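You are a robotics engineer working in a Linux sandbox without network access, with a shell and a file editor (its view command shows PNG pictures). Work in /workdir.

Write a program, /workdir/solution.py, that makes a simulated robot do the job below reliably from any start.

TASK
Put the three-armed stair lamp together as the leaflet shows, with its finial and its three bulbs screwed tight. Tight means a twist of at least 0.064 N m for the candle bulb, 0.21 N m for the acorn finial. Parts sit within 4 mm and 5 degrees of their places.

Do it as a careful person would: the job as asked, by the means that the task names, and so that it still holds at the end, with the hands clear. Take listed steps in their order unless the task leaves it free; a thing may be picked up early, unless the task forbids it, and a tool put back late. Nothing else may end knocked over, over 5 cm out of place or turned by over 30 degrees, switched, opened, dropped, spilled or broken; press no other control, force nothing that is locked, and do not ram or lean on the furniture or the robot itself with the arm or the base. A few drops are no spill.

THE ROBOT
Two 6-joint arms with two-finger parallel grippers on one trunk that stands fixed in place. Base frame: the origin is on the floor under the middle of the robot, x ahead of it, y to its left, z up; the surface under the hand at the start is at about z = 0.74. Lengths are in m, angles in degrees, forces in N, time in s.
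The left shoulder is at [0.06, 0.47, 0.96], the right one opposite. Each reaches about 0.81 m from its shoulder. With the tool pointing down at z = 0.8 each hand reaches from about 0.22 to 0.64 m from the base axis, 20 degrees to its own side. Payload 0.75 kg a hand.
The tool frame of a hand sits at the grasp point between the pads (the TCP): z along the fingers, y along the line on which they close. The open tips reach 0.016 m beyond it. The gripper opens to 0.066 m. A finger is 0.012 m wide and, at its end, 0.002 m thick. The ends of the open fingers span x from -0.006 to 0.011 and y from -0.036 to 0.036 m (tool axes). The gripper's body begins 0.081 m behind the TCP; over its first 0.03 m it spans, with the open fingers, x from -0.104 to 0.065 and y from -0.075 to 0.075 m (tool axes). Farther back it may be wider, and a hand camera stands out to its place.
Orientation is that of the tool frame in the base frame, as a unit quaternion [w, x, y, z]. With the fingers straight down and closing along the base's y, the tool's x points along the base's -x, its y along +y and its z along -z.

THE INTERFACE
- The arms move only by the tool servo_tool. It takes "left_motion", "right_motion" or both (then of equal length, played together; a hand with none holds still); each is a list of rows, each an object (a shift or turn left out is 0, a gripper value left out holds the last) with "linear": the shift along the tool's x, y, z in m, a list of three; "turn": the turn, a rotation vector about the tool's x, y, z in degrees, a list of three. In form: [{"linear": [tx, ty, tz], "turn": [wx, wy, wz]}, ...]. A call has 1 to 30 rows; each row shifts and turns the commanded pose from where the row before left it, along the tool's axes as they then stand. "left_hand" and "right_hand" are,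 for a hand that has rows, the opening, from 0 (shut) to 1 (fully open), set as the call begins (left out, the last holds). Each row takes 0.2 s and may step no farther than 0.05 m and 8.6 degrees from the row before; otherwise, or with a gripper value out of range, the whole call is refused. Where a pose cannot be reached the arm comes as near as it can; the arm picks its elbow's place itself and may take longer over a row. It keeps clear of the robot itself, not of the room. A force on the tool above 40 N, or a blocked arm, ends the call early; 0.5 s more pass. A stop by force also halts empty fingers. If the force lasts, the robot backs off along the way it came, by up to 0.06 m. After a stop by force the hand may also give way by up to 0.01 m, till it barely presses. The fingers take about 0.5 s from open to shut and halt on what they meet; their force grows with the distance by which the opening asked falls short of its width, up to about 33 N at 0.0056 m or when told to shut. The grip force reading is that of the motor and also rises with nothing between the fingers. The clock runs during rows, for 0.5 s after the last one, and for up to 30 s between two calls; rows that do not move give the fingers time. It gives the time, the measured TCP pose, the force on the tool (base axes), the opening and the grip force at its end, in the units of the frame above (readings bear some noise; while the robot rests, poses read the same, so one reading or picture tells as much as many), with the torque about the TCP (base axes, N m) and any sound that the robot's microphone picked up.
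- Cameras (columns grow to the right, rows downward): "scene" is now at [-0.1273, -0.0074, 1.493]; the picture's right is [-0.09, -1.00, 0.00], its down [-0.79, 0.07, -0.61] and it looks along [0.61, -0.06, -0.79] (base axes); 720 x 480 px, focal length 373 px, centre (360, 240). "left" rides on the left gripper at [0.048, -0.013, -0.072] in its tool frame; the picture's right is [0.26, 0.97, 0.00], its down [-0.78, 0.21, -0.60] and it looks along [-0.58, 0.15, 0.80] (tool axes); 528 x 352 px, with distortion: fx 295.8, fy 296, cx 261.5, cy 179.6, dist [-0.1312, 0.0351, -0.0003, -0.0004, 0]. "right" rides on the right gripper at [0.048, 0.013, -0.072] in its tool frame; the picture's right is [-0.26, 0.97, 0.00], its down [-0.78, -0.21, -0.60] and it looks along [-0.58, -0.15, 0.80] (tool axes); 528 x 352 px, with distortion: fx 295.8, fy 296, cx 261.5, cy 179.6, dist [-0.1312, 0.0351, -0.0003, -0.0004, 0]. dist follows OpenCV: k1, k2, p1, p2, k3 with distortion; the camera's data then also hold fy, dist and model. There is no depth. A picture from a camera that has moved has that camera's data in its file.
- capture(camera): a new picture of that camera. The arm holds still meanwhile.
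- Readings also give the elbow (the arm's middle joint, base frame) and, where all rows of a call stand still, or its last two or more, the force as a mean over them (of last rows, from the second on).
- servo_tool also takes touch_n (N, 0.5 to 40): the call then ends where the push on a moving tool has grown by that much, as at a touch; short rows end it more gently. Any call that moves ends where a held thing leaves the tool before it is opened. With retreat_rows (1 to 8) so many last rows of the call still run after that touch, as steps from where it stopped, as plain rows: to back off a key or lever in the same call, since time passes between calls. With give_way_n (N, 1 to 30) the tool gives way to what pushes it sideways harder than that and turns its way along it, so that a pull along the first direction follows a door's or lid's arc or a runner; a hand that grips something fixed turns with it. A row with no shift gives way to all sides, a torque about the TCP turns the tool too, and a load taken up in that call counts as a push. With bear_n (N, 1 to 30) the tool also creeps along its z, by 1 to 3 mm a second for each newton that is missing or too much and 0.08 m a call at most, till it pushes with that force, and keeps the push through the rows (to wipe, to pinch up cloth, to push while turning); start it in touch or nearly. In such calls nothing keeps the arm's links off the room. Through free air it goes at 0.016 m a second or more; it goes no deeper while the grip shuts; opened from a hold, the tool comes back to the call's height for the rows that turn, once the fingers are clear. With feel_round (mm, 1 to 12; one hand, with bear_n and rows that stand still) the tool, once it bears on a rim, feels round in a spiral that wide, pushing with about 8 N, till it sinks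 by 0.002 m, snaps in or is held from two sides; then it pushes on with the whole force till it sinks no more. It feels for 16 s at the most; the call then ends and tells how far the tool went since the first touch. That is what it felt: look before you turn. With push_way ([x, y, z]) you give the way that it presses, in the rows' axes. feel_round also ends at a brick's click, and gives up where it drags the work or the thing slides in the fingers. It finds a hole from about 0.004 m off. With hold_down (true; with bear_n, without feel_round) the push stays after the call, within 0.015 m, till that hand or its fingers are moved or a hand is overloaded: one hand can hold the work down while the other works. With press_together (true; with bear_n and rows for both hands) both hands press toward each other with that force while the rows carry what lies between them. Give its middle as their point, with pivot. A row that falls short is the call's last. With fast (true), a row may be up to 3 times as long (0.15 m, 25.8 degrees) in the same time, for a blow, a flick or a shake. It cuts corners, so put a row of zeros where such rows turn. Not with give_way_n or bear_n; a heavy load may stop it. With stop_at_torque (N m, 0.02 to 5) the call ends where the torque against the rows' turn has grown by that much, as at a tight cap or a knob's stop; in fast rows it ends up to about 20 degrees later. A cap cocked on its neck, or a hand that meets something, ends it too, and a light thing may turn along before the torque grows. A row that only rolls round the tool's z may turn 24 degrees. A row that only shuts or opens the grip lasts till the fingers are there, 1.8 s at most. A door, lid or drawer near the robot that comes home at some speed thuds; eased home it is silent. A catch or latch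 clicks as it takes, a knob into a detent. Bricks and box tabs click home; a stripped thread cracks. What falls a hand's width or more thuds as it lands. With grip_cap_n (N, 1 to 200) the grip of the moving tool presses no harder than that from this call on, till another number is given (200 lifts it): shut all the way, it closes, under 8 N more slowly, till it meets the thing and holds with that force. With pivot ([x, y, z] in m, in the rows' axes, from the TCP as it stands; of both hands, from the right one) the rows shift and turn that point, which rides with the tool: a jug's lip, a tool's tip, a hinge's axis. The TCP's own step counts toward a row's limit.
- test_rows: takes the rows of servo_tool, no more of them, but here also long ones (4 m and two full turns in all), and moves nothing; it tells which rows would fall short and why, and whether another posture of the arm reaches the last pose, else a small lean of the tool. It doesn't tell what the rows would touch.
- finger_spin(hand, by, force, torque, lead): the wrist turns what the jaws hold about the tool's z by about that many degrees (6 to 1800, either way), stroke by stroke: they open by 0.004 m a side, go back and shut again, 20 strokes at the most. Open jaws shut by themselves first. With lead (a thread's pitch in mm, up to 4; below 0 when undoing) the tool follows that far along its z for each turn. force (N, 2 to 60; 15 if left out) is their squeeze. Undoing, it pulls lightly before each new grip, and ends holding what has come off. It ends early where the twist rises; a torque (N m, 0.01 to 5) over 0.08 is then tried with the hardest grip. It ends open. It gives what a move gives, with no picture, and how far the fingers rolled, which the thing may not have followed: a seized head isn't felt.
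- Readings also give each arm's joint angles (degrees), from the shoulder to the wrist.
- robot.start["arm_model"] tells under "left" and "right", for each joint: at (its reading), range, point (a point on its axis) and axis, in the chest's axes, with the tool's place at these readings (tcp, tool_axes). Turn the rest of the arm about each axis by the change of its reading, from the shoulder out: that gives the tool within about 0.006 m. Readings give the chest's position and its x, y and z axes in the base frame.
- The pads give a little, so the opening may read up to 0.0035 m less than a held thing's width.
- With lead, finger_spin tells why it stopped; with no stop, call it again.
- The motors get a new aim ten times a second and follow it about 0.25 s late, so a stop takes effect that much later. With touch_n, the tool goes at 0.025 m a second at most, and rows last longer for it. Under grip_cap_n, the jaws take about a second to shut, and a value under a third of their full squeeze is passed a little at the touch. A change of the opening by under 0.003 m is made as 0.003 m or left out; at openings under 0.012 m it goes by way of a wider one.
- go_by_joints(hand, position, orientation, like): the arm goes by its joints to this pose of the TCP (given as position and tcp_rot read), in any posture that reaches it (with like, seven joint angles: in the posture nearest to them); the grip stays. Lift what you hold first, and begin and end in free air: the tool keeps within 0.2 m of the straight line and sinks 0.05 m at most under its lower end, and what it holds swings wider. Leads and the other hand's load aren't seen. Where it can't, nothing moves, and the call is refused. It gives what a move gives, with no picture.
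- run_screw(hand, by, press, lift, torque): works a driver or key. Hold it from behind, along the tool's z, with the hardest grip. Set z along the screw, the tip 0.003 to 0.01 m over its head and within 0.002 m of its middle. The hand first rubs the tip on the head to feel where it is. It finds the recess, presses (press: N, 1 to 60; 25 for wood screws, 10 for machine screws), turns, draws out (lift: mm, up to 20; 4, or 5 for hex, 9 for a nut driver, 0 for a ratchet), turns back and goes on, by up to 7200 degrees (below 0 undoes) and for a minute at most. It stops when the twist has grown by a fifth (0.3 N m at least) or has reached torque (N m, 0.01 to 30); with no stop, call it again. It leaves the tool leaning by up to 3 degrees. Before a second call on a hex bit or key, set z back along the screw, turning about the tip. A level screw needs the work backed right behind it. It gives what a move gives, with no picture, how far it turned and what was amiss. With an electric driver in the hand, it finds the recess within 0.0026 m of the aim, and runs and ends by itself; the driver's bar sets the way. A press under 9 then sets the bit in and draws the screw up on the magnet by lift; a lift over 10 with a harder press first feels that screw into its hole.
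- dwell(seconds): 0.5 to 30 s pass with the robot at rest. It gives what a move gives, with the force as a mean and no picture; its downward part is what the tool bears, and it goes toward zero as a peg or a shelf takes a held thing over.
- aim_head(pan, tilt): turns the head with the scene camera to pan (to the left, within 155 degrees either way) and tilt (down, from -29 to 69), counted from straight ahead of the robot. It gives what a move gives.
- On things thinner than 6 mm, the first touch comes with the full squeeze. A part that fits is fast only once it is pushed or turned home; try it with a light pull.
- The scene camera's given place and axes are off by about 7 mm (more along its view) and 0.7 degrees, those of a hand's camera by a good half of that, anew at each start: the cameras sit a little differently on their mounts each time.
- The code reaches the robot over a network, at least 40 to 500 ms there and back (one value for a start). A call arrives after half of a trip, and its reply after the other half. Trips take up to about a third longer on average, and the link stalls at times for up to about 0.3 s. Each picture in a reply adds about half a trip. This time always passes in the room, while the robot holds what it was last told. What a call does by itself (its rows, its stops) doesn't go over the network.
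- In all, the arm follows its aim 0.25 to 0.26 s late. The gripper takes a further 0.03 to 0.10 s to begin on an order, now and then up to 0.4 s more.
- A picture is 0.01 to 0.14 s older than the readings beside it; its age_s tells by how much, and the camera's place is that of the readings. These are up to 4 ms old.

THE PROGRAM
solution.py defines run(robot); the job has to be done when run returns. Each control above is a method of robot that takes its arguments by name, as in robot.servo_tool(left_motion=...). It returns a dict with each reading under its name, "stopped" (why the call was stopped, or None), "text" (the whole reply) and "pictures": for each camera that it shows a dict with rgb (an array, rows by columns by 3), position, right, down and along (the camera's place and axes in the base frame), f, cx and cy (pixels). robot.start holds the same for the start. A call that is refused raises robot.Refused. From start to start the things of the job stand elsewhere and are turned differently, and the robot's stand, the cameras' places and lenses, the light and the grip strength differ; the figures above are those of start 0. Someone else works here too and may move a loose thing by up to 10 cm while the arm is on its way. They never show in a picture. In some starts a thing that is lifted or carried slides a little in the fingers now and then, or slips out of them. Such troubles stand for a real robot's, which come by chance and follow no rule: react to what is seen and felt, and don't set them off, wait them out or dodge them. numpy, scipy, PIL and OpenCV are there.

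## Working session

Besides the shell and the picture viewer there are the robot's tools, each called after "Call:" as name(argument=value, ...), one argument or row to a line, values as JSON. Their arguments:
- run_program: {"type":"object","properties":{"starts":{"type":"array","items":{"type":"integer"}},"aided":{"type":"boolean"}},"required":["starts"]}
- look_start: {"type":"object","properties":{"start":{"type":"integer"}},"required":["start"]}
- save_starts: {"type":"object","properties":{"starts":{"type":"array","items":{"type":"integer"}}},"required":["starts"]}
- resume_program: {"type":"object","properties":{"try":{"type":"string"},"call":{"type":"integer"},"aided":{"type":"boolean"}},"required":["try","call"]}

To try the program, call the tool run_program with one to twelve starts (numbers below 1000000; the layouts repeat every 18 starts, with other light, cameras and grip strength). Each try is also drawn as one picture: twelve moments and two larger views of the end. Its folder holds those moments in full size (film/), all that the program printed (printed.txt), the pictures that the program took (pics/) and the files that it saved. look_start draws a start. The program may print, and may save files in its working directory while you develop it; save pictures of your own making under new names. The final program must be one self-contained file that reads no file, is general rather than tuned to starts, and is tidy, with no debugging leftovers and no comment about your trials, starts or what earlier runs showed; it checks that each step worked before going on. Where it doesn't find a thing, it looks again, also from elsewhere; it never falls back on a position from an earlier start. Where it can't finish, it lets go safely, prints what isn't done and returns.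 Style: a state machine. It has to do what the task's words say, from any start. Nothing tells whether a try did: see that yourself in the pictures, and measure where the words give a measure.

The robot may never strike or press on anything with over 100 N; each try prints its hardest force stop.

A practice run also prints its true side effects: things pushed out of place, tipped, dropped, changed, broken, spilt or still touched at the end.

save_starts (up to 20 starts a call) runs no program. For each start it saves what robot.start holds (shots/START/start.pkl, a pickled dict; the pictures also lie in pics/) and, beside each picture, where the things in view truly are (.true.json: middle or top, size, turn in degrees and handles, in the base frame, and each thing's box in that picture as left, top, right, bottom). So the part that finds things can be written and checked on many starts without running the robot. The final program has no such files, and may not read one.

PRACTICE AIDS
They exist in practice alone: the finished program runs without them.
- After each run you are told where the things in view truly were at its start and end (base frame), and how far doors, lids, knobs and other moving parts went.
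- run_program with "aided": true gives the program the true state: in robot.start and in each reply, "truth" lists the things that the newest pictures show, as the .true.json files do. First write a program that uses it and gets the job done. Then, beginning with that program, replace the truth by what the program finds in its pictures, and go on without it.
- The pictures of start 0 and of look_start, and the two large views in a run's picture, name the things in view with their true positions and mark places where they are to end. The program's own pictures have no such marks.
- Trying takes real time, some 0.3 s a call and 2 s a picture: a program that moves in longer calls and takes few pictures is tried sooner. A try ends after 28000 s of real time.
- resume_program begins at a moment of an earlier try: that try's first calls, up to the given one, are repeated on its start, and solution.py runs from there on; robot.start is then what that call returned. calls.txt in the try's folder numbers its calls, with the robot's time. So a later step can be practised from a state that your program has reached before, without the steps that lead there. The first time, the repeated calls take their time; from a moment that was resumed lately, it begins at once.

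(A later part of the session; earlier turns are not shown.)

```bash
cd /workdir; sed -n 172,569p src/k_carry.py
```

```text
class Fastening(Grasp):
    """Work on a part that stands this high in its seat, with the grasp that has the lowest price."""

    def __init__(self, world, thing, height, price):
        self.seat, self.height = thing.seat, height
        place = Place(self.seat.local @ shift(z=height), self.seat.parent)
        options = [Access(world, hand, thing, place, world.obstacles(but=[thing])) for hand in world.hands]
        access = min(options, key=lambda option: price(option).min())
        row = np.argmin(price(access))
        if np.isinf(price(access)[row]):
            raise Trouble(f'no hand reaches the {thing.kind.name} in its seat')
        super().__init__(world, thing, access, row)
        self.facing = access.tools[row]


class Pushing(Fastening):
    """The shut fingertips on the block of a lamp arm that stands part way in its pocket."""

    BLOCK_TOP = np.array([-88.5, 0, -29.9]) * MM
    DROOP = shift(1.4 * MM, 0, -1.6 * MM) @ ry(2 * DEG)

    def __init__(self, world, thing):
        pitch = thing.kind.pitch
        near_rod = np.maximum(np.where(pitch > 0, 20, 30) - np.abs(pitch) / DEG, 0) / 5
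        super().__init__(world, thing, HALF_IN + 3 * MM,
                         lambda access: np.where(on_block(thing.kind.grasps), access.cost + near_rod ** 2, np.inf))
        self.opening, self.height = 0.0, max(self.seat.error(thing)[2], HALF_IN) + 6 * MM
        self.tip = np.array([7 if pitch[self.row] > 0 else -0.5, 0, 16]) * MM

    def top(self, height):
        return apply(self.seat.T, self.BLOCK_TOP + height * UP)

    def tool(self, back=0.0):
        return pose(self.facing[:3, :3], self.top(self.height + back)) @ shift(*-self.tip)

    def fasten(self):
        for goal in (self.height - 12 * MM, -4 * MM, -10 * MM):
            self.hand.slide_to(self.tip, self.top(goal), 2.5 * MM, False)
        rest = (apply(self.hand.T, self.tip) - self.top(0))[2]
        say('pushed', (apply(self.hand.T, self.tip) - self.top(0)) / MM, force(self.hand), truth_near(self.thing))
        self.hand.slide_to(self.tip, self.top(25 * MM), 8 * MM, False)
        self.thing.checked = False
        if abs(rest) > (4.5 + 0.5 * self.thing.troubles) * MM:
            self.thing.loosen(2, (2, 2, 6), self.thing.level_frame)
            raise Trouble('the arm does not go home in its pocket')
        self.thing.take_seat(self.DROOP)
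        self.withdraw()


class Screwing(Fastening):
    """A hold from straight above on a part that stands on its thread."""

    DEPTH, SWING, FACET, STIFF = 6 * MM, 143 * DEG, 30 * DEG, 0.1

    def __init__(self, world, thing):
        def price(access):
            wound = np.nan_to_num(access.hand.side * access.q[:, 5] - self.SWING) / (60 * DEG)
            return np.where(thing.kind.pitch == 0, strain(access.q, True) + wound ** 2, np.inf)

        super().__init__(world, thing, self.thread_left(thing), price)

    @staticmethod
    def thread_left(thing):
        return max(thing.kind.thread - thing.turns * thing.kind.lead * MM, 0)

    def tool(self, back=0.0):
        grip = apply(self.seat.T, (self.thread_left(self.thing) + self.point[2]) * UP)
        upright = rz(heading(self.facing[:3, 1]) - np.pi / 2) @ TOOL_DOWN
        return self.drawn_back(moved(upright, grip + self.DEPTH * UP), back)

    def drawn_back(self, tool, distance):
        """An arm that is stretched out can only rise if it leans the hand toward its shoulder."""
        higher, outward = moved(tool, distance * UP), unit((tool[:3, 3] - shoulder(self.hand.side)) * (1 - UP))
        slant = np.clip(55 * DEG - self.q[2], 0, 24 * DEG) / 2 * distance / STANDOFF
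        return turned(higher, slant * np.cross(outward, UP), higher[:3, 3])

    def regrip(self, roll):
        """Sets the open hand anew, with the wrist rolled this far clockwise from its middle, and shuts it."""
        hand = self.hand
        hand.roll(hand.unrolled + roll)
        self.facing = hand.T
        self.see(self.seat.parent)
        hand.settle(self.tool(), within=1 * MM, tries=3)
        say('start', (inv(self.tool()) @ hand.T)[:3, 3] / MM, self.seat.error(self.thing) / MM, hand.q / DEG)
        self.shut()

    def wind(self, way):
        """Turns the part in (1) or out (-1) by a whole swing of the wrist; tells whether it met a stop."""
        hand, thing, end, stopped = self.hand, self.thing, way * self.SWING, False
        self.regrip(-end)
        try:
            hand.roll(2 * end, (end / np.pi * self.kind.lead + 0.7) * MM, 8.2 * DEG, stop_at_torque=self.STIFF)
        except Trouble:
            if not self.holds():
                raise
            stopped = True
        thing.turns = max(thing.turns + (end - hand.unrolled) / (2 * np.pi), 0)
        say('stroke', thing.turns, stopped, hand.twist, self.held / MM, hand.opening / MM, truth_near(thing))
        hand.set_opening(self.opening)
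        thing.take_seat(shift(z=self.thread_left(thing)))
        return stopped

    def tighten(self, roll, twist):
        """Turns the part on in small steps until the wrist bears this twist; tells whether it came to that.

        A stop by torque would not do: the wrist overshoots it and then turns the part back.
        """
        hand, twists = self.hand, [0.0]
        self.regrip(roll)
        while np.mean(twists[-2:]) < twist and len(twists) <= 16:
            hand.roll(2 * DEG)
            twists.append(hand.twist)
        say('tighten', twist, np.array(twists), self.held / MM, hand.opening / MM, truth_near(self.thing))
        hand.set_opening(self.opening)
        return np.mean(twists[-2:]) >= twist

    def is_down(self):
        """Whether the part has had its turns, or else is seen to be at the end of its thread."""
        if self.thread_left(self.thing) < 0.2 * self.kind.thread:
            return True
        self.thing.loosen(0, 4 * UP, self.thing.T)
        return self.see(self.seat.parent) and self.seat.error(self.thing)[2] < 1.5 * MM

    def fasten(self):
        """Turns until the part is down and tight. Where it binds on the way, it is turned back a stroke.

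        The twist is read with the friction of wrist and thread in it, so some more is asked for. The pads bear
        most on a pair of the part's facets, so after a slip they are set at another angle.
        """
        thing, spare = self.thing, [0.1, 0.085, 0.07]
        for _ in range(20):
            if thing.spins_idly:
                break
            if not self.wind(1):
                continue
            rolls = self.FACET * (self.world.rng.random() + np.array([0, 0.5, 0.25, 0.75])) - self.SWING
            if not any(self.tighten(roll, self.kind.torque + spare[0]) for roll in rolls):
                del spare[0]
                if not spare:
                    raise Trouble(f'the {self.kind.name} slips in the fingers before it is tight')
            elif self.is_down():
                thing.turns = self.kind.thread / (self.kind.lead * MM)
                thing.take_seat()
                return self.withdraw()
            else:
                self.wind(-1)
        raise Trouble(f'the {self.kind.name} does not take its thread')


class Rake:
    """Brings a thing that no grasp suits to where one does: it is pinched askew, or pushed, over the table."""

    NARROW, TIP = 16 * MM, np.array([3, 0, 16]) * MM
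    STARTS = [(0, 0)] + [(lead * MM, aside) for lead in (12, 30) for aside in (0, -0.7, 0.7)]

    def __init__(self, world, thing):
        self.world, self.thing, self.obstacles = world, thing, world.obstacles(but=[thing])
        ways = rz(np.arange(12) * np.pi / 6)[:, :3, 0]
        options = [(cost + then + world.rng.uniform(0, min(thing.troubles, 4)), move, *rest)
                   for move in np.vstack([70 * MM * ways, 35 * MM * ways])
                   for then in [self.prospect(move)] if np.isfinite(then)
                   for hand in world.hands for lead, aside in self.STARTS
                   for cost, *rest in [self.stroke(hand, move, lead, aside)]]
        best = min(options, key=lambda option: option[0], default=[np.inf])
        if not np.isfinite(best[0]):
            raise Trouble(f'there is no way to move the {thing.kind.name}')
        self.move, self.hand, self.q, self.path, self.opening = best[1:]

    def prospect(self, move):
        """The cost of taking the thing after it has moved so; infinite if there is no room for that move."""
        world, thing = self.world, self.thing
        track = np.array([moved(thing.T, part * move + 3 * MM * UP) for part in (0.3, 0.6, 1, 1.4)])
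        nears_edge = world.on_table((thing.middle + 1.4 * move)[:2]) < min(0.06, world.on_table(thing.middle[:2]) - MM)
        if nears_edge or world.load_clearance(thing, track, self.obstacles).min() <= 0:
            return np.inf
        then = easiest(world, thing, Place(moved(thing.T, move)), self.obstacles + world.to_come)
        return min(then.cost[then.best], 20) + 0.1 / norm(move)

    def stroke(self, hand, move, lead, aside):
        """The best stroke that begins astride the thing, or so far behind it and so far toward one of its ends.

        Gives its cost, the hand, its first posture, its path and the opening.
        """
        thing, way, opening = self.thing, unit(move), self.NARROW if lead else FULL_OPENING
        outline = apply(thing.T, thing.shape.skin) - thing.middle
        across = outline @ np.cross(UP, way)
        line = aside * (across * np.sign(aside)).max()
        behind = (outline[np.argsort(np.abs(across - line))[:len(outline) // 3]] @ way).min()
        edge = thing.middle + behind * way + line * np.cross(UP, way) if lead else apply(thing.T, thing.kind.points[0])
        edge[2] = TABLE_Z + 8 * MM
        start, end = edge - lead * way, edge + move
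        facings = tool_facing(*np.mgrid[0:360:11.25, -67.5:68:7.5].reshape(2, -1) * DEG) @ shift(*-self.TIP)
        drawn = shift(z=20 * MM) @ facings @ shift(z=-25 * MM)
        paths = np.array([shift(*start) @ drawn, shift(*start) @ facings, shift(*end) @ facings,
                          shift(*end - min(lead, 15 * MM) * way) @ drawn])
        q = hand.postures(paths)
        cost = np.where(np.abs(q - q[0]).max((0, 3)) < 45 * DEG, strain(q, True).max(0), np.inf)
        q, cost = q[:, np.arange(len(facings)), np.argmin(cost, 1)], cost.min(1)
        cost += 4 * np.abs(facings[:, :3, 1] @ way) + 4 * (1 + facings[:, 2, 2]) + 4 * (lead > 0) + 6 * abs(aside)
        for stage in range(4):
            live = np.flatnonzero(np.isfinite(cost))
            obstacles = self.obstacles + [(thing.shape, thing.T)] * (stage < 2)
            room = self.world.clearance(hand, q[stage, live], opening, obstacles, 8 * MM, others=False)
            cost[live] += np.where(room > 2 * MM, (8 * MM - room) / (3 * MM), np.inf)
        best = np.argmin(cost)
        return cost[best], hand, q[0, best], paths[:, best], opening

    def push(self):
        world, hand, thing = self.world, self.hand, self.thing
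        _, start, end, away = self.path
        say('rake', thing.kind.name, hand.name, self.opening / MM, (end - start)[:3, 3] / MM, self.q / DEG)
        world.park(world.other(hand))
        hand.set_opening(self.opening)
        world.travel(hand, self.q)
        world.look(hand, [thing])
        hand.glide(start, 6 * MM)
        hand.settle(start, self.TIP, 1.5 * MM, 2)
        thing.checked = False
        thing.put(moved(thing.T, self.move))
        thing.loosen(10, 10, thing.level_frame)
        if self.opening > self.NARROW:
            hand.set_opening(0)
        hand.glide(end, 4 * MM, free=False)
        hand.set_opening(self.opening)
        hand.glide(away, 6 * MM, free=False)


class Setting:
    """Brings a held thing to the best of some places and sets it in. Heights count from where it is to end."""

    def __init__(self, grasp, places):
        self.grasp, self.world, self.hand, self.thing = grasp, grasp.world, grasp.hand, grasp.thing
        held = inv(self.thing.local)[None]
        if self.thing.kind.is_round:
            held = rz(np.arange(YAWS) * 2 * np.pi / YAWS + np.pi / 2 - heading(held[0, :3, 1])) @ held
        obstacles = self.world.obstacles(but=[self.thing])
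        options = [Access(self.world, self.hand, self.thing, place, obstacles, held, grasp.row) for place in places]
        access = min(options, key=lambda a: a.cost[a.best] + a.place.cost, default=None)
        if access is None or not access.open:
            raise Trouble(f'the {self.thing.kind.name} cannot be set down as it is held')
        self.place, self.q, self.tilt = access.place, access.q[access.best], np.zeros(3)
        self.end = self.thing.kind.thread * self.place.in_lamp
        self.spin = (inv(self.place.T) @ access.tools[access.best] @ self.thing.local)[:3, :3]
        say('put', self.thing.kind.name, 'on', self.place.parent and self.place.parent.kind.name, self.place.T[:3, 3] / MM, 'cost', access.cost[access.best], self.q / DEG)

    @property
    def peg(self):
        return apply(self.thing.local, self.place.peg)

    def spot(self, height, aside=(0, 0)):
        return apply(self.place.T, self.place.peg + (*aside, 0)) + height * UP

    def tool(self, height, aside=(0, 0)):
        R = self.place.T[:3, :3] @ exp(self.tilt) @ self.spin
        return pose(R, self.spot(height, aside)) @ shift(*-self.place.peg) @ inv(self.thing.local)

    @property
    def off(self):
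        """How far the peg lies beside its way in."""
        d = apply(self.thing.T, self.place.peg) - self.spot(0)
        return (self.place.T[:3, :3].T @ (d - d[2] * UP))[:2]

    @property
    def height(self):
        return (apply(self.thing.T, self.place.peg) - self.spot(0))[2]

    def watch(self, pivot):
        self.grasp.watch(pivot, *filter(None, [self.place.parent]))
        self.say('seen')

    def arrive(self):
        self.world.travel(self.hand, self.hand.posture_near(self.tool(self.place.clear_height), self.q))
        self.watch(1)
        parent, outcome = self.place.parent, self.grasp.view.outcome
        lamp_seen = any(seen and (thing.in_lamp or thing.kind.name == 'foot') for thing, seen in outcome.items())
        if parent and parent.misses and not (self.place.in_lamp and lamp_seen):
            parent.checked = False
            raise Trouble(f'the {parent.kind.name} is not where it was')

    def hover(self, height, aside=(0, 0), within=0.8 * MM):
        """Comes down in short steps, each of which also mends the sideways error."""
        hand = self.hand
        q = hand.posture_near(self.tool(height - 6 * MM, aside), hand.q)
        obstacles = self.world.obstacles(but=[self.thing])
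        if not within_limits(q, True) or self.world.clearance(hand, q[None], hand.opening, obstacles)[0] < -1 * MM:
            raise Trouble(f'no room to set the {self.thing.kind.name} in as it is held')
        if self.place.depth > height + 10 * MM:
            hand.settle(self.tool(self.place.depth + 8 * MM), self.peg, 2 * MM, 3)
            hand.slide_to(self.peg, self.spot(height + 10 * MM), 8 * MM)
        hand.settle(self.tool(height + 10 * MM, aside), self.peg, 3 * MM, 3)
        self.watch(0.5)
        hand.settle(self.tool(height + 8 * MM, aside), self.peg, 4 * MM, 2)
        for _ in range(7):
            if self.height < height + 1 * MM and norm(self.off - aside) < within:
                break
            hand.slide_to(self.peg, self.spot(max(height, self.height - 3 * MM), aside), free=False)
            if hand.effort > 1.8:
                break
            hand.learn_sag()
        self.say('hover')

    def press(self, height, aside=(0, 0)):
        self.hand.slide_to(self.peg, self.spot(height, aside), 2.5 * MM, False)
        self.say('pressed')

    def rub(self, radius, push, sink=1.5 * MM, rock=0.0):
        """Takes the peg to and fro through its way in, in ever new directions, while it pushes and rocks."""
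        height, poses, forces = self.height, [], []
        for k in range(1, 30):
            way, phase = np.array([np.cos(k * np.pi / 28), np.sin(k * np.pi / 28)]), min(k, 28) * np.pi / 4
            self.tilt = rock * np.sin(phase / 2) * np.array([0.4, 1, 0])
            poses.append(self.tool(height - sink * min(k / 20, 1), radius * np.sin(phase) * way))
            forces.append((*0.35 * push * np.cos(phase - np.pi / 8) * (k < 29) * way, -push))
        self.bear(poses, forces)

    def bear(self, poses, forces):
        """Goes through poses while the peg pushes with forces that are given along the place's axes."""
        self.hand.follow(poses, False, [self.hand.give(self.peg, self.place.T[:3, :3] @ force) for force in forces])
        self.say('borne')

    def draw_into_corner(self):
        """Pushes the dipped corner toward both walls, then toward each in turn, so that it does not stick on one."""
        parts = np.linspace(0.25, 1, 4)
        self.bear([self.tool(self.height, (1 - part) * self.off) for part in parts],
                  [(-2 * part, 2 * part, -3.5) for part in parts])
        shares = np.tile([1, 1, 0.5, 0, 0, 0.5], 2)
        self.bear([self.tool(self.height, self.off)] * len(shares),
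                  [(-5.5 * share, 5.5 * (1 - share), -3.5) for share in shares])

    def straighten(self, dither):
        """Rights a block whose corner is in the pocket, pressing it into that corner and turning it to and fro."""
        first, height, aside, poses, forces = self.tilt, self.height, self.off, [], []
        for k in range(1, 19):
            self.tilt = max(1 - k / 12, 0) * first + dither * np.sin(k * np.pi / 3) * (k > 6) * UP
            poses.append(self.tool(height - np.interp(k, (0, 6, 18), (0, 1, 5)) * MM, aside))
            sideways = np.interp(k, (0, 12, 18), (3.5, 2.5, 0))
            forces.append((-sideways, sideways, -np.interp(k, (0, 18), (3.5, 6))))
        self.bear(poses, forces)

    def enter_corner_first(self, attempt):
        """A square block finds its pocket tilted: one corner dips in and is drawn into the pocket's corner."""
        depth, inside = self.place.depth, np.array([3, -3]) * MM
        self.tilt = CORNER_FIRST * (1, 0.8)[attempt % 2]
        self.hover(depth + 3 * MM, inside, 1.5 * MM)
        self.press(depth - 3.5 * MM, inside)
        self.draw_into_corner()
        self.straighten(min(attempt, 1.5) * DEG)
        return self.height < depth - 4 * MM

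    def enter_straight(self, attempt):
        """A round part is pressed on where it seems to belong, later a little beside that, and rubbed till it sinks."""
        gate = self.place.gate
        inside = gate - min(3 * MM, (gate - self.end) / 2)
        aside = self.world.rng.normal(0, min(attempt, 2) * 0.5 * MM, 2)
        self.hover(gate + 2 * MM, aside)
        self.press(gate - 4 * MM, aside)
        self.watch(2)
        if self.height > inside:
            self.rub((2.5 + 0.5 * attempt) * MM, 2.0)
            self.watch(2)
        return self.height < inside

    def enter(self):
        if self.place.depth == 0:
            self.hover(5 * MM, within=3 * MM)
            return
        for attempt in range(4):
            if (self.enter_corner_first if self.place.snug else self.enter_straight)(attempt):
                return
            self.hand.relax()
            self.hand.glide(moved(self.hand.T, 15 * MM * UP), 5 * MM, free=False)
            self.hand.learn_sag()
            self.place.parent.loosen(0.5 * UP, 1 - UP, self.place.parent.level_frame)
            self.watch(2)
        raise Trouble(f'the {self.thing.kind.name} does not find its way in')

    def lower(self):
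        """Presses on lightly until the thing is down or goes no farther; a block only until it is half in."""
        if self.place.snug:
            self.press(HALF_IN - 3 * MM)
            self.rub(1 * MM, 2.0, max(self.height - HALF_IN + 2 * MM, 0), 1.5 * DEG)
            return self.watch(3)
        stuck = 0
        for _ in range(20):
            before = self.height
            step = 7 if before < 16 * MM or before > self.place.gate - 18 * MM else 14
            goal = max(before - step * MM, self.end - 3 * MM)
            self.press(goal)
            if self.height < self.end + 1 * MM:
                break
            if self.height > max(goal + 3 * MM, self.end + 2.5 * MM) and self.place.depth:
                self.rub((1.5 + 0.5 * stuck) * MM, 2.0 + 0.5 * stuck, rock=min(stuck, 1.5) * DEG)
                self.watch(1)
            stuck = stuck + 1 if self.height > before - 1 * MM else 0
            if stuck >= (1 if self.height < 2.5 * MM or self.thing.kind.torque else 4):
                break
        self.watch(1)
```

```bash
cd /workdir; cat src/l_job.py
```

```text
# ---------------------------------------------------------------- the job

class Assembly:
    """The job as a state machine: each state is a method that gives the next state, or None at the end."""

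    STEPS = ('arm', 'cover', 'column', 'finial', 'bulb', 'shade')
    HEAD_AIMS = ((0, 50), (15, 55), (-15, 55))
    MOST_SETBACKS, MOST_STATES = 40, 700

    def __init__(self, robot):
        self.world = World(robot)
        self.foot = self.world.all('foot')[0]
        self.parts = [thing for thing in self.world.things if thing.kind.is_part]
        self.thing = self.move = self.grasp = self.setting = self.targets = None
        self.site, self.reluctance, self.sweep_points = None, 4.0, []
        self.setbacks = self.surveys = 0
        self.reviewed = False

    def run(self, state):
        for _ in range(self.MOST_STATES):
            try:
                say('STATE', state.__name__)
                state = state()
            except Trouble as trouble:
                say('TROUBLE', trouble)
                print(f'Setback: {trouble}.')
                self.setbacks += 1
                state = self.recover if self.setbacks < self.MOST_SETBACKS + 8 else None
            if state is None:
                break
        self.finish()

    # -- what is done

    @staticmethod
    def is_set(thing):
        """Whether a part stands in the lamp well enough to be fastened, or to be left as it is."""
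        if not thing.in_lamp:
            return False
        seat, kind = thing.seat, thing.kind
        error, slant = seat.error(thing), lean(inv(seat.T) @ thing.T)
        if kind.torque:
            on_thread = thing.turns > 0.5 or (error[2] < kind.thread + 3 * MM and slant < 20 * DEG)
            return on_thread and not thing.spins_idly
        if kind.name == 'arm':
            return error[2] < seat.depth - 2 * MM and norm(error[:2]) < 7 * MM and slant < 8 * DEG
        return error[2] < 3.5 * MM and norm(error[:2]) < 4 * MM and slant < 5 * DEG

    def goals(self, thing):
        """The free places in the lamp for a part; those far from it come first, while the way there is open."""
        places = [place for place in free_places(self.world, thing) if place.in_lamp]
        apart = [norm(place.T[:2, 3] - thing.T[:2, 3]) for place in places]
        for place, distance in zip(places, apart):
            place.cost = 15 * (max(apart) - distance) * (thing.kind.name != 'arm')
        return places

    def stopovers(self, thing, rests=None):
        return stopovers(self.world, thing, rests)

    # -- states that look

    def get_ready(self):
        for hand in self.world.hands:
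            hand.jump(PARKED)
        self.survey()
        return self.calibrate

    def calibrate(self):
        """Lets each hand's camera see its own fingers and the table, which shows how the arm's readings err."""
        world = self.world
        for hand in world.hands:
            hand.set_opening(FULL_OPENING)
            for x, y, yaw, pitch in ((0.3, 0.3, -0.5, 0), (0.36, 0.16, -0.9, 0.2)):
                world.travel(hand, hand.postures(shift(x, y * hand.side, 1.0) @ tool_facing(yaw * hand.side, pitch))[0])
                world.find_fingers(hand, world.picture(hand))
                world.look(hand)
            world.park(hand)
        return self.choose_job

    def survey(self):
        """Looks from the head, with the arms out of the way, for all that is missing."""
        world = self.world
        for hand in world.hands:
            world.park(hand)
        pan, tilt = self.HEAD_AIMS[self.surveys % len(self.HEAD_AIMS)]
        world.call('aim_head', pan=pan, tilt=tilt)
        view = world.look()
        if world.table_sides is None:
            world.find_table(view)
        self.surveys += 1
        search = Search(world, view)
        for thing in world.things:
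            if not thing.known:
                search.find(thing, 0.45)
        lost = [thing for thing in self.parts if not thing.known]
        if not lost:
            return self.choose_job
        points = [np.array([x, y, TABLE_Z]) for x in (0.3, 0.46, 0.62) for y in np.arange(-0.5, 0.51, 0.2)]
        self.sweep_points = sorted(points, key=lambda point: norm(point - lost[0].middle))
        self.sweep_points[:0] = [(*thing.middle[:2], TABLE_Z) for thing in lost if thing.middle[2] > 0.5]
        return self.sweep

    def sweep(self):
        """Looks over the table with the hands' cameras, a stretch at a time, for the parts that are still missing."""
        lost = [thing for thing in self.parts if not thing.known]
        if not lost:
            return self.choose_job
        if not self.sweep_points:
            self.world.mirages = []
            self.setbacks += 8
            raise Trouble(f'the {lost[0].kind.name} is nowhere to be seen')
        point = np.array(self.sweep_points.pop(0))
        hand = self.world.go_and_see(point)
        if hand:
            search = Search(self.world, self.world.look(hand))
            for thing in lost:
                search.find(thing, 0.55, point, 0.2)
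        return self.sweep

    def inspect(self):
        """Makes sure from close by that a thing is there, and how it lies."""
        world, thing = self.world, self.thing
        where = thing.middle
        for attempt in range(2):
            hand = world.go_and_see(where, [thing], vary=attempt + thing.troubles)
            if hand is None:
                break
            thing.known = thing.seat is not None or not thing.kind.is_part
            view = world.look(hand, [thing])
            if thing.in_lamp and not view.outcome.get(thing) and self.foot.misses >= 2:
                self.thing = self.foot
                return self.inspect
            thing.known = bool(view.outcome.get(thing)) or Search(world, view, [thing]).has_sunk(thing)
            if thing.known or any(Search(world, view).find(thing, 0.55, where, radius) for radius in (0.08, 0.2)):
                thing.checked = norm(thing.middle - where) < 0.05
                find_seat(world, thing)
                return self.choose_job
        thing.known, thing.checked, thing.seat = False, False, None
        world.mirages.append((thing.kind.name, where))
        return self.survey

    # -- states that decide

    def choose_job(self):
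        world = self.world
        if self.setbacks >= self.MOST_SETBACKS:
            return None
        if not all(thing.known for thing in self.parts):
            return self.survey
        doubtful = [thing for thing in world.known() if thing.doubtful]
        if doubtful:
            self.thing = min(doubtful, key=lambda thing: min(norm(thing.middle - h.T[:3, 3]) for h in world.hands))
            return self.inspect
        world.reserved, world.to_come = [], []
        if not any(thing.in_lamp for thing in self.parts):
            site = self.site = Site(world, self.reluctance, self.site)
            say('site', site.place.T[:2, 3] / MM, 'cost', site.cost, site.reached, [t.kind.name for t in site.in_the_way])
            world.reserved, world.to_come = site.room, site.lamp
            if site.in_the_way:
                return self.pick(site.in_the_way, self.stopovers)
            if not site.reached:
                return self.pick([self.foot], lambda foot: [site.place])
            world.to_come = []
        for name in self.STEPS:
            undone = [thing for thing in world.all(name) if not (thing.done and thing.in_lamp)]
            for self.thing in filter(self.is_set, undone):
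                return self.fasten
            if undone:
                return self.pick(undone, self.goals)
        return None if self.reviewed else self.review

    def plan(self, things, goals_of):
        """Chooses the easiest of these things and the first move toward its goals; tells whether there is one."""
        plans = [(*first_move(self.world, thing, goals_of(thing)), thing) for thing in things]
        cost, self.move, self.thing = min(plans, key=lambda plan: plan[0] + 3 * plan[2].troubles)
        return np.isfinite(cost)

    def pick(self, things, goals_of):
        return self.take if self.plan(things, goals_of) else self.make_room

    def make_room(self):
        """Has a part moved that keeps the hands from a thing; failing that, the thing is to be raked."""
        thing, in_the_way = self.thing, blockers(self.world, self.thing)
        self.world.reserved = self.world.reserved + [(self.world.free_room, shift(*thing.middle[:2], TABLE_Z))]
        if in_the_way and self.plan(in_the_way, self.stopovers):
            return self.take
        self.thing = thing
        return self.rake

    def review(self):
        """Has the outer parts of the finished lamp looked at once more."""
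        self.reviewed = True
        for thing in self.world.all('shade') + self.world.all('finial'):
            thing.checked, thing.done = False, thing.kind.torque > 0
        return self.choose_job

    # -- states that act

    def take(self):
        self.grasp = Grasp(self.world, self.thing, self.move.source, self.move.grasp)
        self.grasp.approach()
        self.grasp.close()
        self.targets = [self.move.target.place]
        if self.thing is self.foot:
            return self.slide_foot
        self.grasp.lift()
        return self.set_down

    def rake(self):
        world, thing = self.world, self.thing
        thing.checked = False
        if thing is self.foot or thing.seat:
            raise Trouble(f'there is no way to move the {thing.kind.name}')
        thing.troubles += 1
        Rake(world, thing).push()
        return self.choose_job

    def slide_foot(self):
        self.reluctance *= 1.1
        self.grasp.drag(self.targets[0])
        self.reluctance *= 1.8
        self.grasp.release()
        return self.choose_job

    def set_down(self):
        self.setting = Setting(self.grasp, self.targets)
        self.setting.arrive()
        self.setting.enter()
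        self.setting.lower()
        return self.let_go

    def let_go(self):
        thing, place = self.thing, self.setting.place
        self.grasp.release(place.parent)
        thing.troubles += 0.5 * (not place.in_lamp)
        if place.in_lamp and not self.is_set(thing):
            thing.checked = False
            thing.loosen(2, 3, thing.level_frame)
            raise Trouble(f'the {thing.kind.name} does not seem to sit in its place')
        self.world.look()
        return self.choose_job

    def fasten(self):
        """Pushes an arm home or screws a part tight; the other parts only rest in their seats."""
        kind = self.thing.kind
        if kind.torque or kind.name == 'arm':
            self.grasp = (Screwing if kind.torque else Pushing)(self.world, self.thing)
            self.grasp.approach()
            self.grasp.fasten()
        if kind.name in ('cover', 'column'):
            self.thing.take_seat(shift(z=self.thing.seat.error(self.thing)[2]))
        if kind.name == 'finial':
            for thing in self.parts:
                if thing.kind.name in ('arm', 'cover', 'column'):
                    thing.take_seat()
        self.thing.done = True
        return self.choose_job

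    # -- states that mend

    def recover(self):
        """Gets the hands into free air; a thing that is still held is put down where it can be taken anew."""
        self.world.call('dwell', seconds=0.5)
        if self.thing:
            self.thing.troubles += 1
        grasp = self.grasp
        if grasp and grasp.hand.load:
            if grasp.holds() and grasp.thing is not self.foot:
                return self.put_aside
            grasp.give_up()
        if grasp and not grasp.over:
            grasp.withdraw()
        return self.choose_job

    def put_aside(self):
        """Tries the intended place once more, then a stopover, then any way of laying the thing on the table."""
        grasp, thing = self.grasp, self.grasp.thing
        grasp.rescues += 1
        if grasp.rescues > 5:
            grasp.abandon()
            return self.choose_job
        grasp.rise()
        if grasp.rescues > 3:
            self.targets = self.stopovers(thing, [resting(thing.shape, -thing.local[2, :3])] + thing.kind.rests)
        elif grasp.rescues > 1:
            self.targets = self.stopovers(thing) + [grasp.source]
        return self.set_down

    def finish(self):
        """Leaves nothing in the hands, takes them away, and tells what is not done."""
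        for hand in self.world.hands:
            for step in (self.grasp.abandon if hand.load else None, lambda: self.world.park(hand)):
                try:
                    step and step()
                except Trouble as trouble:
                    print(f'Setback: {trouble}.')
        undone = [thing.kind.name for thing in self.parts if thing is not self.foot and not thing.done]
        print('Not done: ' + ', '.join(undone) + '.' if undone else 'The lamp is together.')


def run(robot):
    job = Assembly(robot)
    job.run(job.get_ready)
```

```bash
cd /workdir; cat dev/ent.py; python3 dev/ent.py '031*' | cut -c1-200 | head -90; ls runs/031_start113 | head -50; cat dev/resume.sh; cat exp/x11.py; cat exp/main.py
```

```text
# ent.py 'RUN*' : each attempt to enter an arm
import sys,pickle,glob,re,numpy as np
for pat in sys.argv[1:]:
  for d in sorted(glob.glob(f'/workdir/runs/{pat}')):
    L=pickle.load(open(d+'/log.pkl','rb')); S=[(n[1],n[2].strip()) for n in L['notes'] if n[0]=='say']; line=''; take=''
    def v(s): return np.array(s[s.index('[')+1:s.index(']')].split(),float)
    on=False
    for i,(c,s) in enumerate(S):
        if s.startswith('take '): take=s.split()
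        if s.startswith('put '):
            on=s.startswith('put arm on foot')
            if on: line+=f"\n   {c} {take[3][0]} p{float(take[5]):.0f} q{np.array(s[s.rindex('[')+1:-1].split(),float).round().astype(int).tolist()}:"
        if on and s.startswith('hover') and len(S)>i+4 and S[i+4][1].startswith('borne'):
            p,a,b,e=[v(S[i+k][1]) for k in (1,2,3,4)]
            ok=e[2]<16.8
            line+=' OK' if ok else f" [{p[2]:.1f} {a[0]:.0f},{a[1]:.0f},{a[2]:.1f} {b[0]:.0f},{b[1]:.0f},{b[2]:.1f} {e[0]:.0f},{e[1]:.0f},{e[2]:.1f}]"
    print(d[-11:],line.count('OK'),'ok',*[ '\n'+l for l in line.split('\n') if ': [' in l])
31_start103 3 ok 
   184 l p25 q[64, 38, 77, -21, 78, 125]: [20.7 0,-1,20.9 -4,5,22.6 -8,10,23.0] [21.1 1,-3,20.8 -5,2,22.5 -7,5,23.2] OK
31_start104 3 ok
31_start105 3 ok 
   278 l p-35 q[42, 17, 120, 56, 32, 79]: [19.1 3,-0,19.0 -1,1,21.4 -6,9,21.4] [19.3 1,0,19.5 -5,6,21.6 -12,14,21.6] [18.9 4,-3,19.4 1,0,21.1 -5,6,21.6] OK
31_start106 3 ok
31_start107 3 ok
31_start108 3 ok
31_start109 3 ok 
   203 l p25 q[67, 50, 53, -17, 90, 134]: [19.7 0,-0,18.4 -4,7,21.4 -12,13,21.9] [19.8 0,-0,20.3 -6,6,21.3 -12,14,22.0] [19.8 1,1,20.6 -4,8,21.4 -11,15,22.2] OK
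31_start110 3 ok
31_start111 3 ok 
   232 l p25 q[62, 50, 55, -12, 96, 156]: [19.3 -1,-1,19.6 -3,8,21.0 -9,15,21.4] [19.7 -6,7,21.9 -7,11,21.2 -12,19,21.6] [19.6 -0,-3,20.0 -3,5,21.6 -8,13,21.8] OK
31_start112 3 ok
31_start113 3 ok 
   317 l p-25 q[57, 42, 69, -14, 87, -27]: [18.9 1,-1,18.2 -7,9,20.6 -13,18,21.2] [19.1 1,-0,18.7 -7,11,20.4 -15,20,21.0] [18.4 1,-1,19.0 -7,10,19.9 -12,18,20.7] [18.6 1,-2,18.4 -7,8,19.8 -14,18,20.8]
   374 l p-25 q[58, 42, 70, -15, 87, -27]: [17.6 1,-2,18.2 -7,9,19.3 -14,19,20.4] [17.9 0,-0,18.7 -8,10,18.9 -15,20,19.9] [18.1 -5,5,18.7 -8,12,18.7 -15,21,19.8] [18.5 -6,4,19.3 -11,13,19.7 -16,21,19.
   496 l p25 q[57, 42, 70, -15, 88, 153]: [18.3 0,-2,18.6 -6,7,19.6 -12,16,20.5] [17.6 -6,6,19.1 -8,11,19.0 -14,20,19.9] [17.0 0,-1,17.6 -5,11,18.5 -11,21,19.7] [17.9 -5,5,18.4 -8,12,18.0 -14,22,19.2]
   553 l p25 q[57, 42, 70, -15, 87, 153]: [20.3 -1,-0,21.9 -6,9,22.0 -12,19,23.2] [20.7 -0,-0,21.9 -8,10,22.0 -12,18,23.3] OK
31_start117 3 ok
calls.txt
ckpt_1062.pkl
ckpt_1113.pkl
ckpt_114.pkl
ckpt_1144.pkl
ckpt_1180.pkl
ckpt_1231.pkl
ckpt_1270.pkl
ckpt_1354.pkl
ckpt_138.pkl
ckpt_1380.pkl
ckpt_1417.pkl
ckpt_1428.pkl
ckpt_170.pkl
ckpt_185.pkl
ckpt_216.pkl
ckpt_231.pkl
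ckpt_279.pkl
ckpt_307.pkl
ckpt_454.pkl
ckpt_482.pkl
ckpt_54.pkl
ckpt_599.pkl
ckpt_622.pkl
ckpt_686.pkl
ckpt_726.pkl
ckpt_758.pkl
ckpt_839.pkl
ckpt_84.pkl
ckpt_881.pkl
ckpt_930.pkl
film
film.png
log.pkl
pics
printed.txt
solution.py
#!/bin/bash
# resume.sh RUN CALL : append that checkpoint to the dev solution.py
python3 - "$1" "$2" <<'P'
import sys,glob,base64,zlib
d=glob.glob(f'/workdir/runs/*{sys.argv[1]}')[-1]
b=base64.b64encode(zlib.compress(open(f'{d}/ckpt_{sys.argv[2]}.pkl','rb').read())).decode()
open('/workdir/solution.py','a').write(f'\nRESUMED_AT, RESUME = {sys.argv[2]}, "{b}"\n')
P


def main(robot):
    job = restore(robot)
    Assembly.STEPS = Assembly.STEPS[:5]
    job.reviewed = True
    job.run(job.choose_job)


def run(robot):
    dev_run(robot, main)


_choose = Assembly.choose_job


def choose_job(self):
    if not any(t.doubtful or not t.known for t in self.parts):
        checkpoint(self, self.world)
    return _choose(self)


Assembly.choose_job = choose_job
Assembly.MOST_SETBACKS = 14


def main(robot):
    job = restore(robot) if RESUME else Assembly(robot)
    job.run(job.choose_job if RESUME else job.get_ready)


def run(robot):
    dev_run(robot, main)
```

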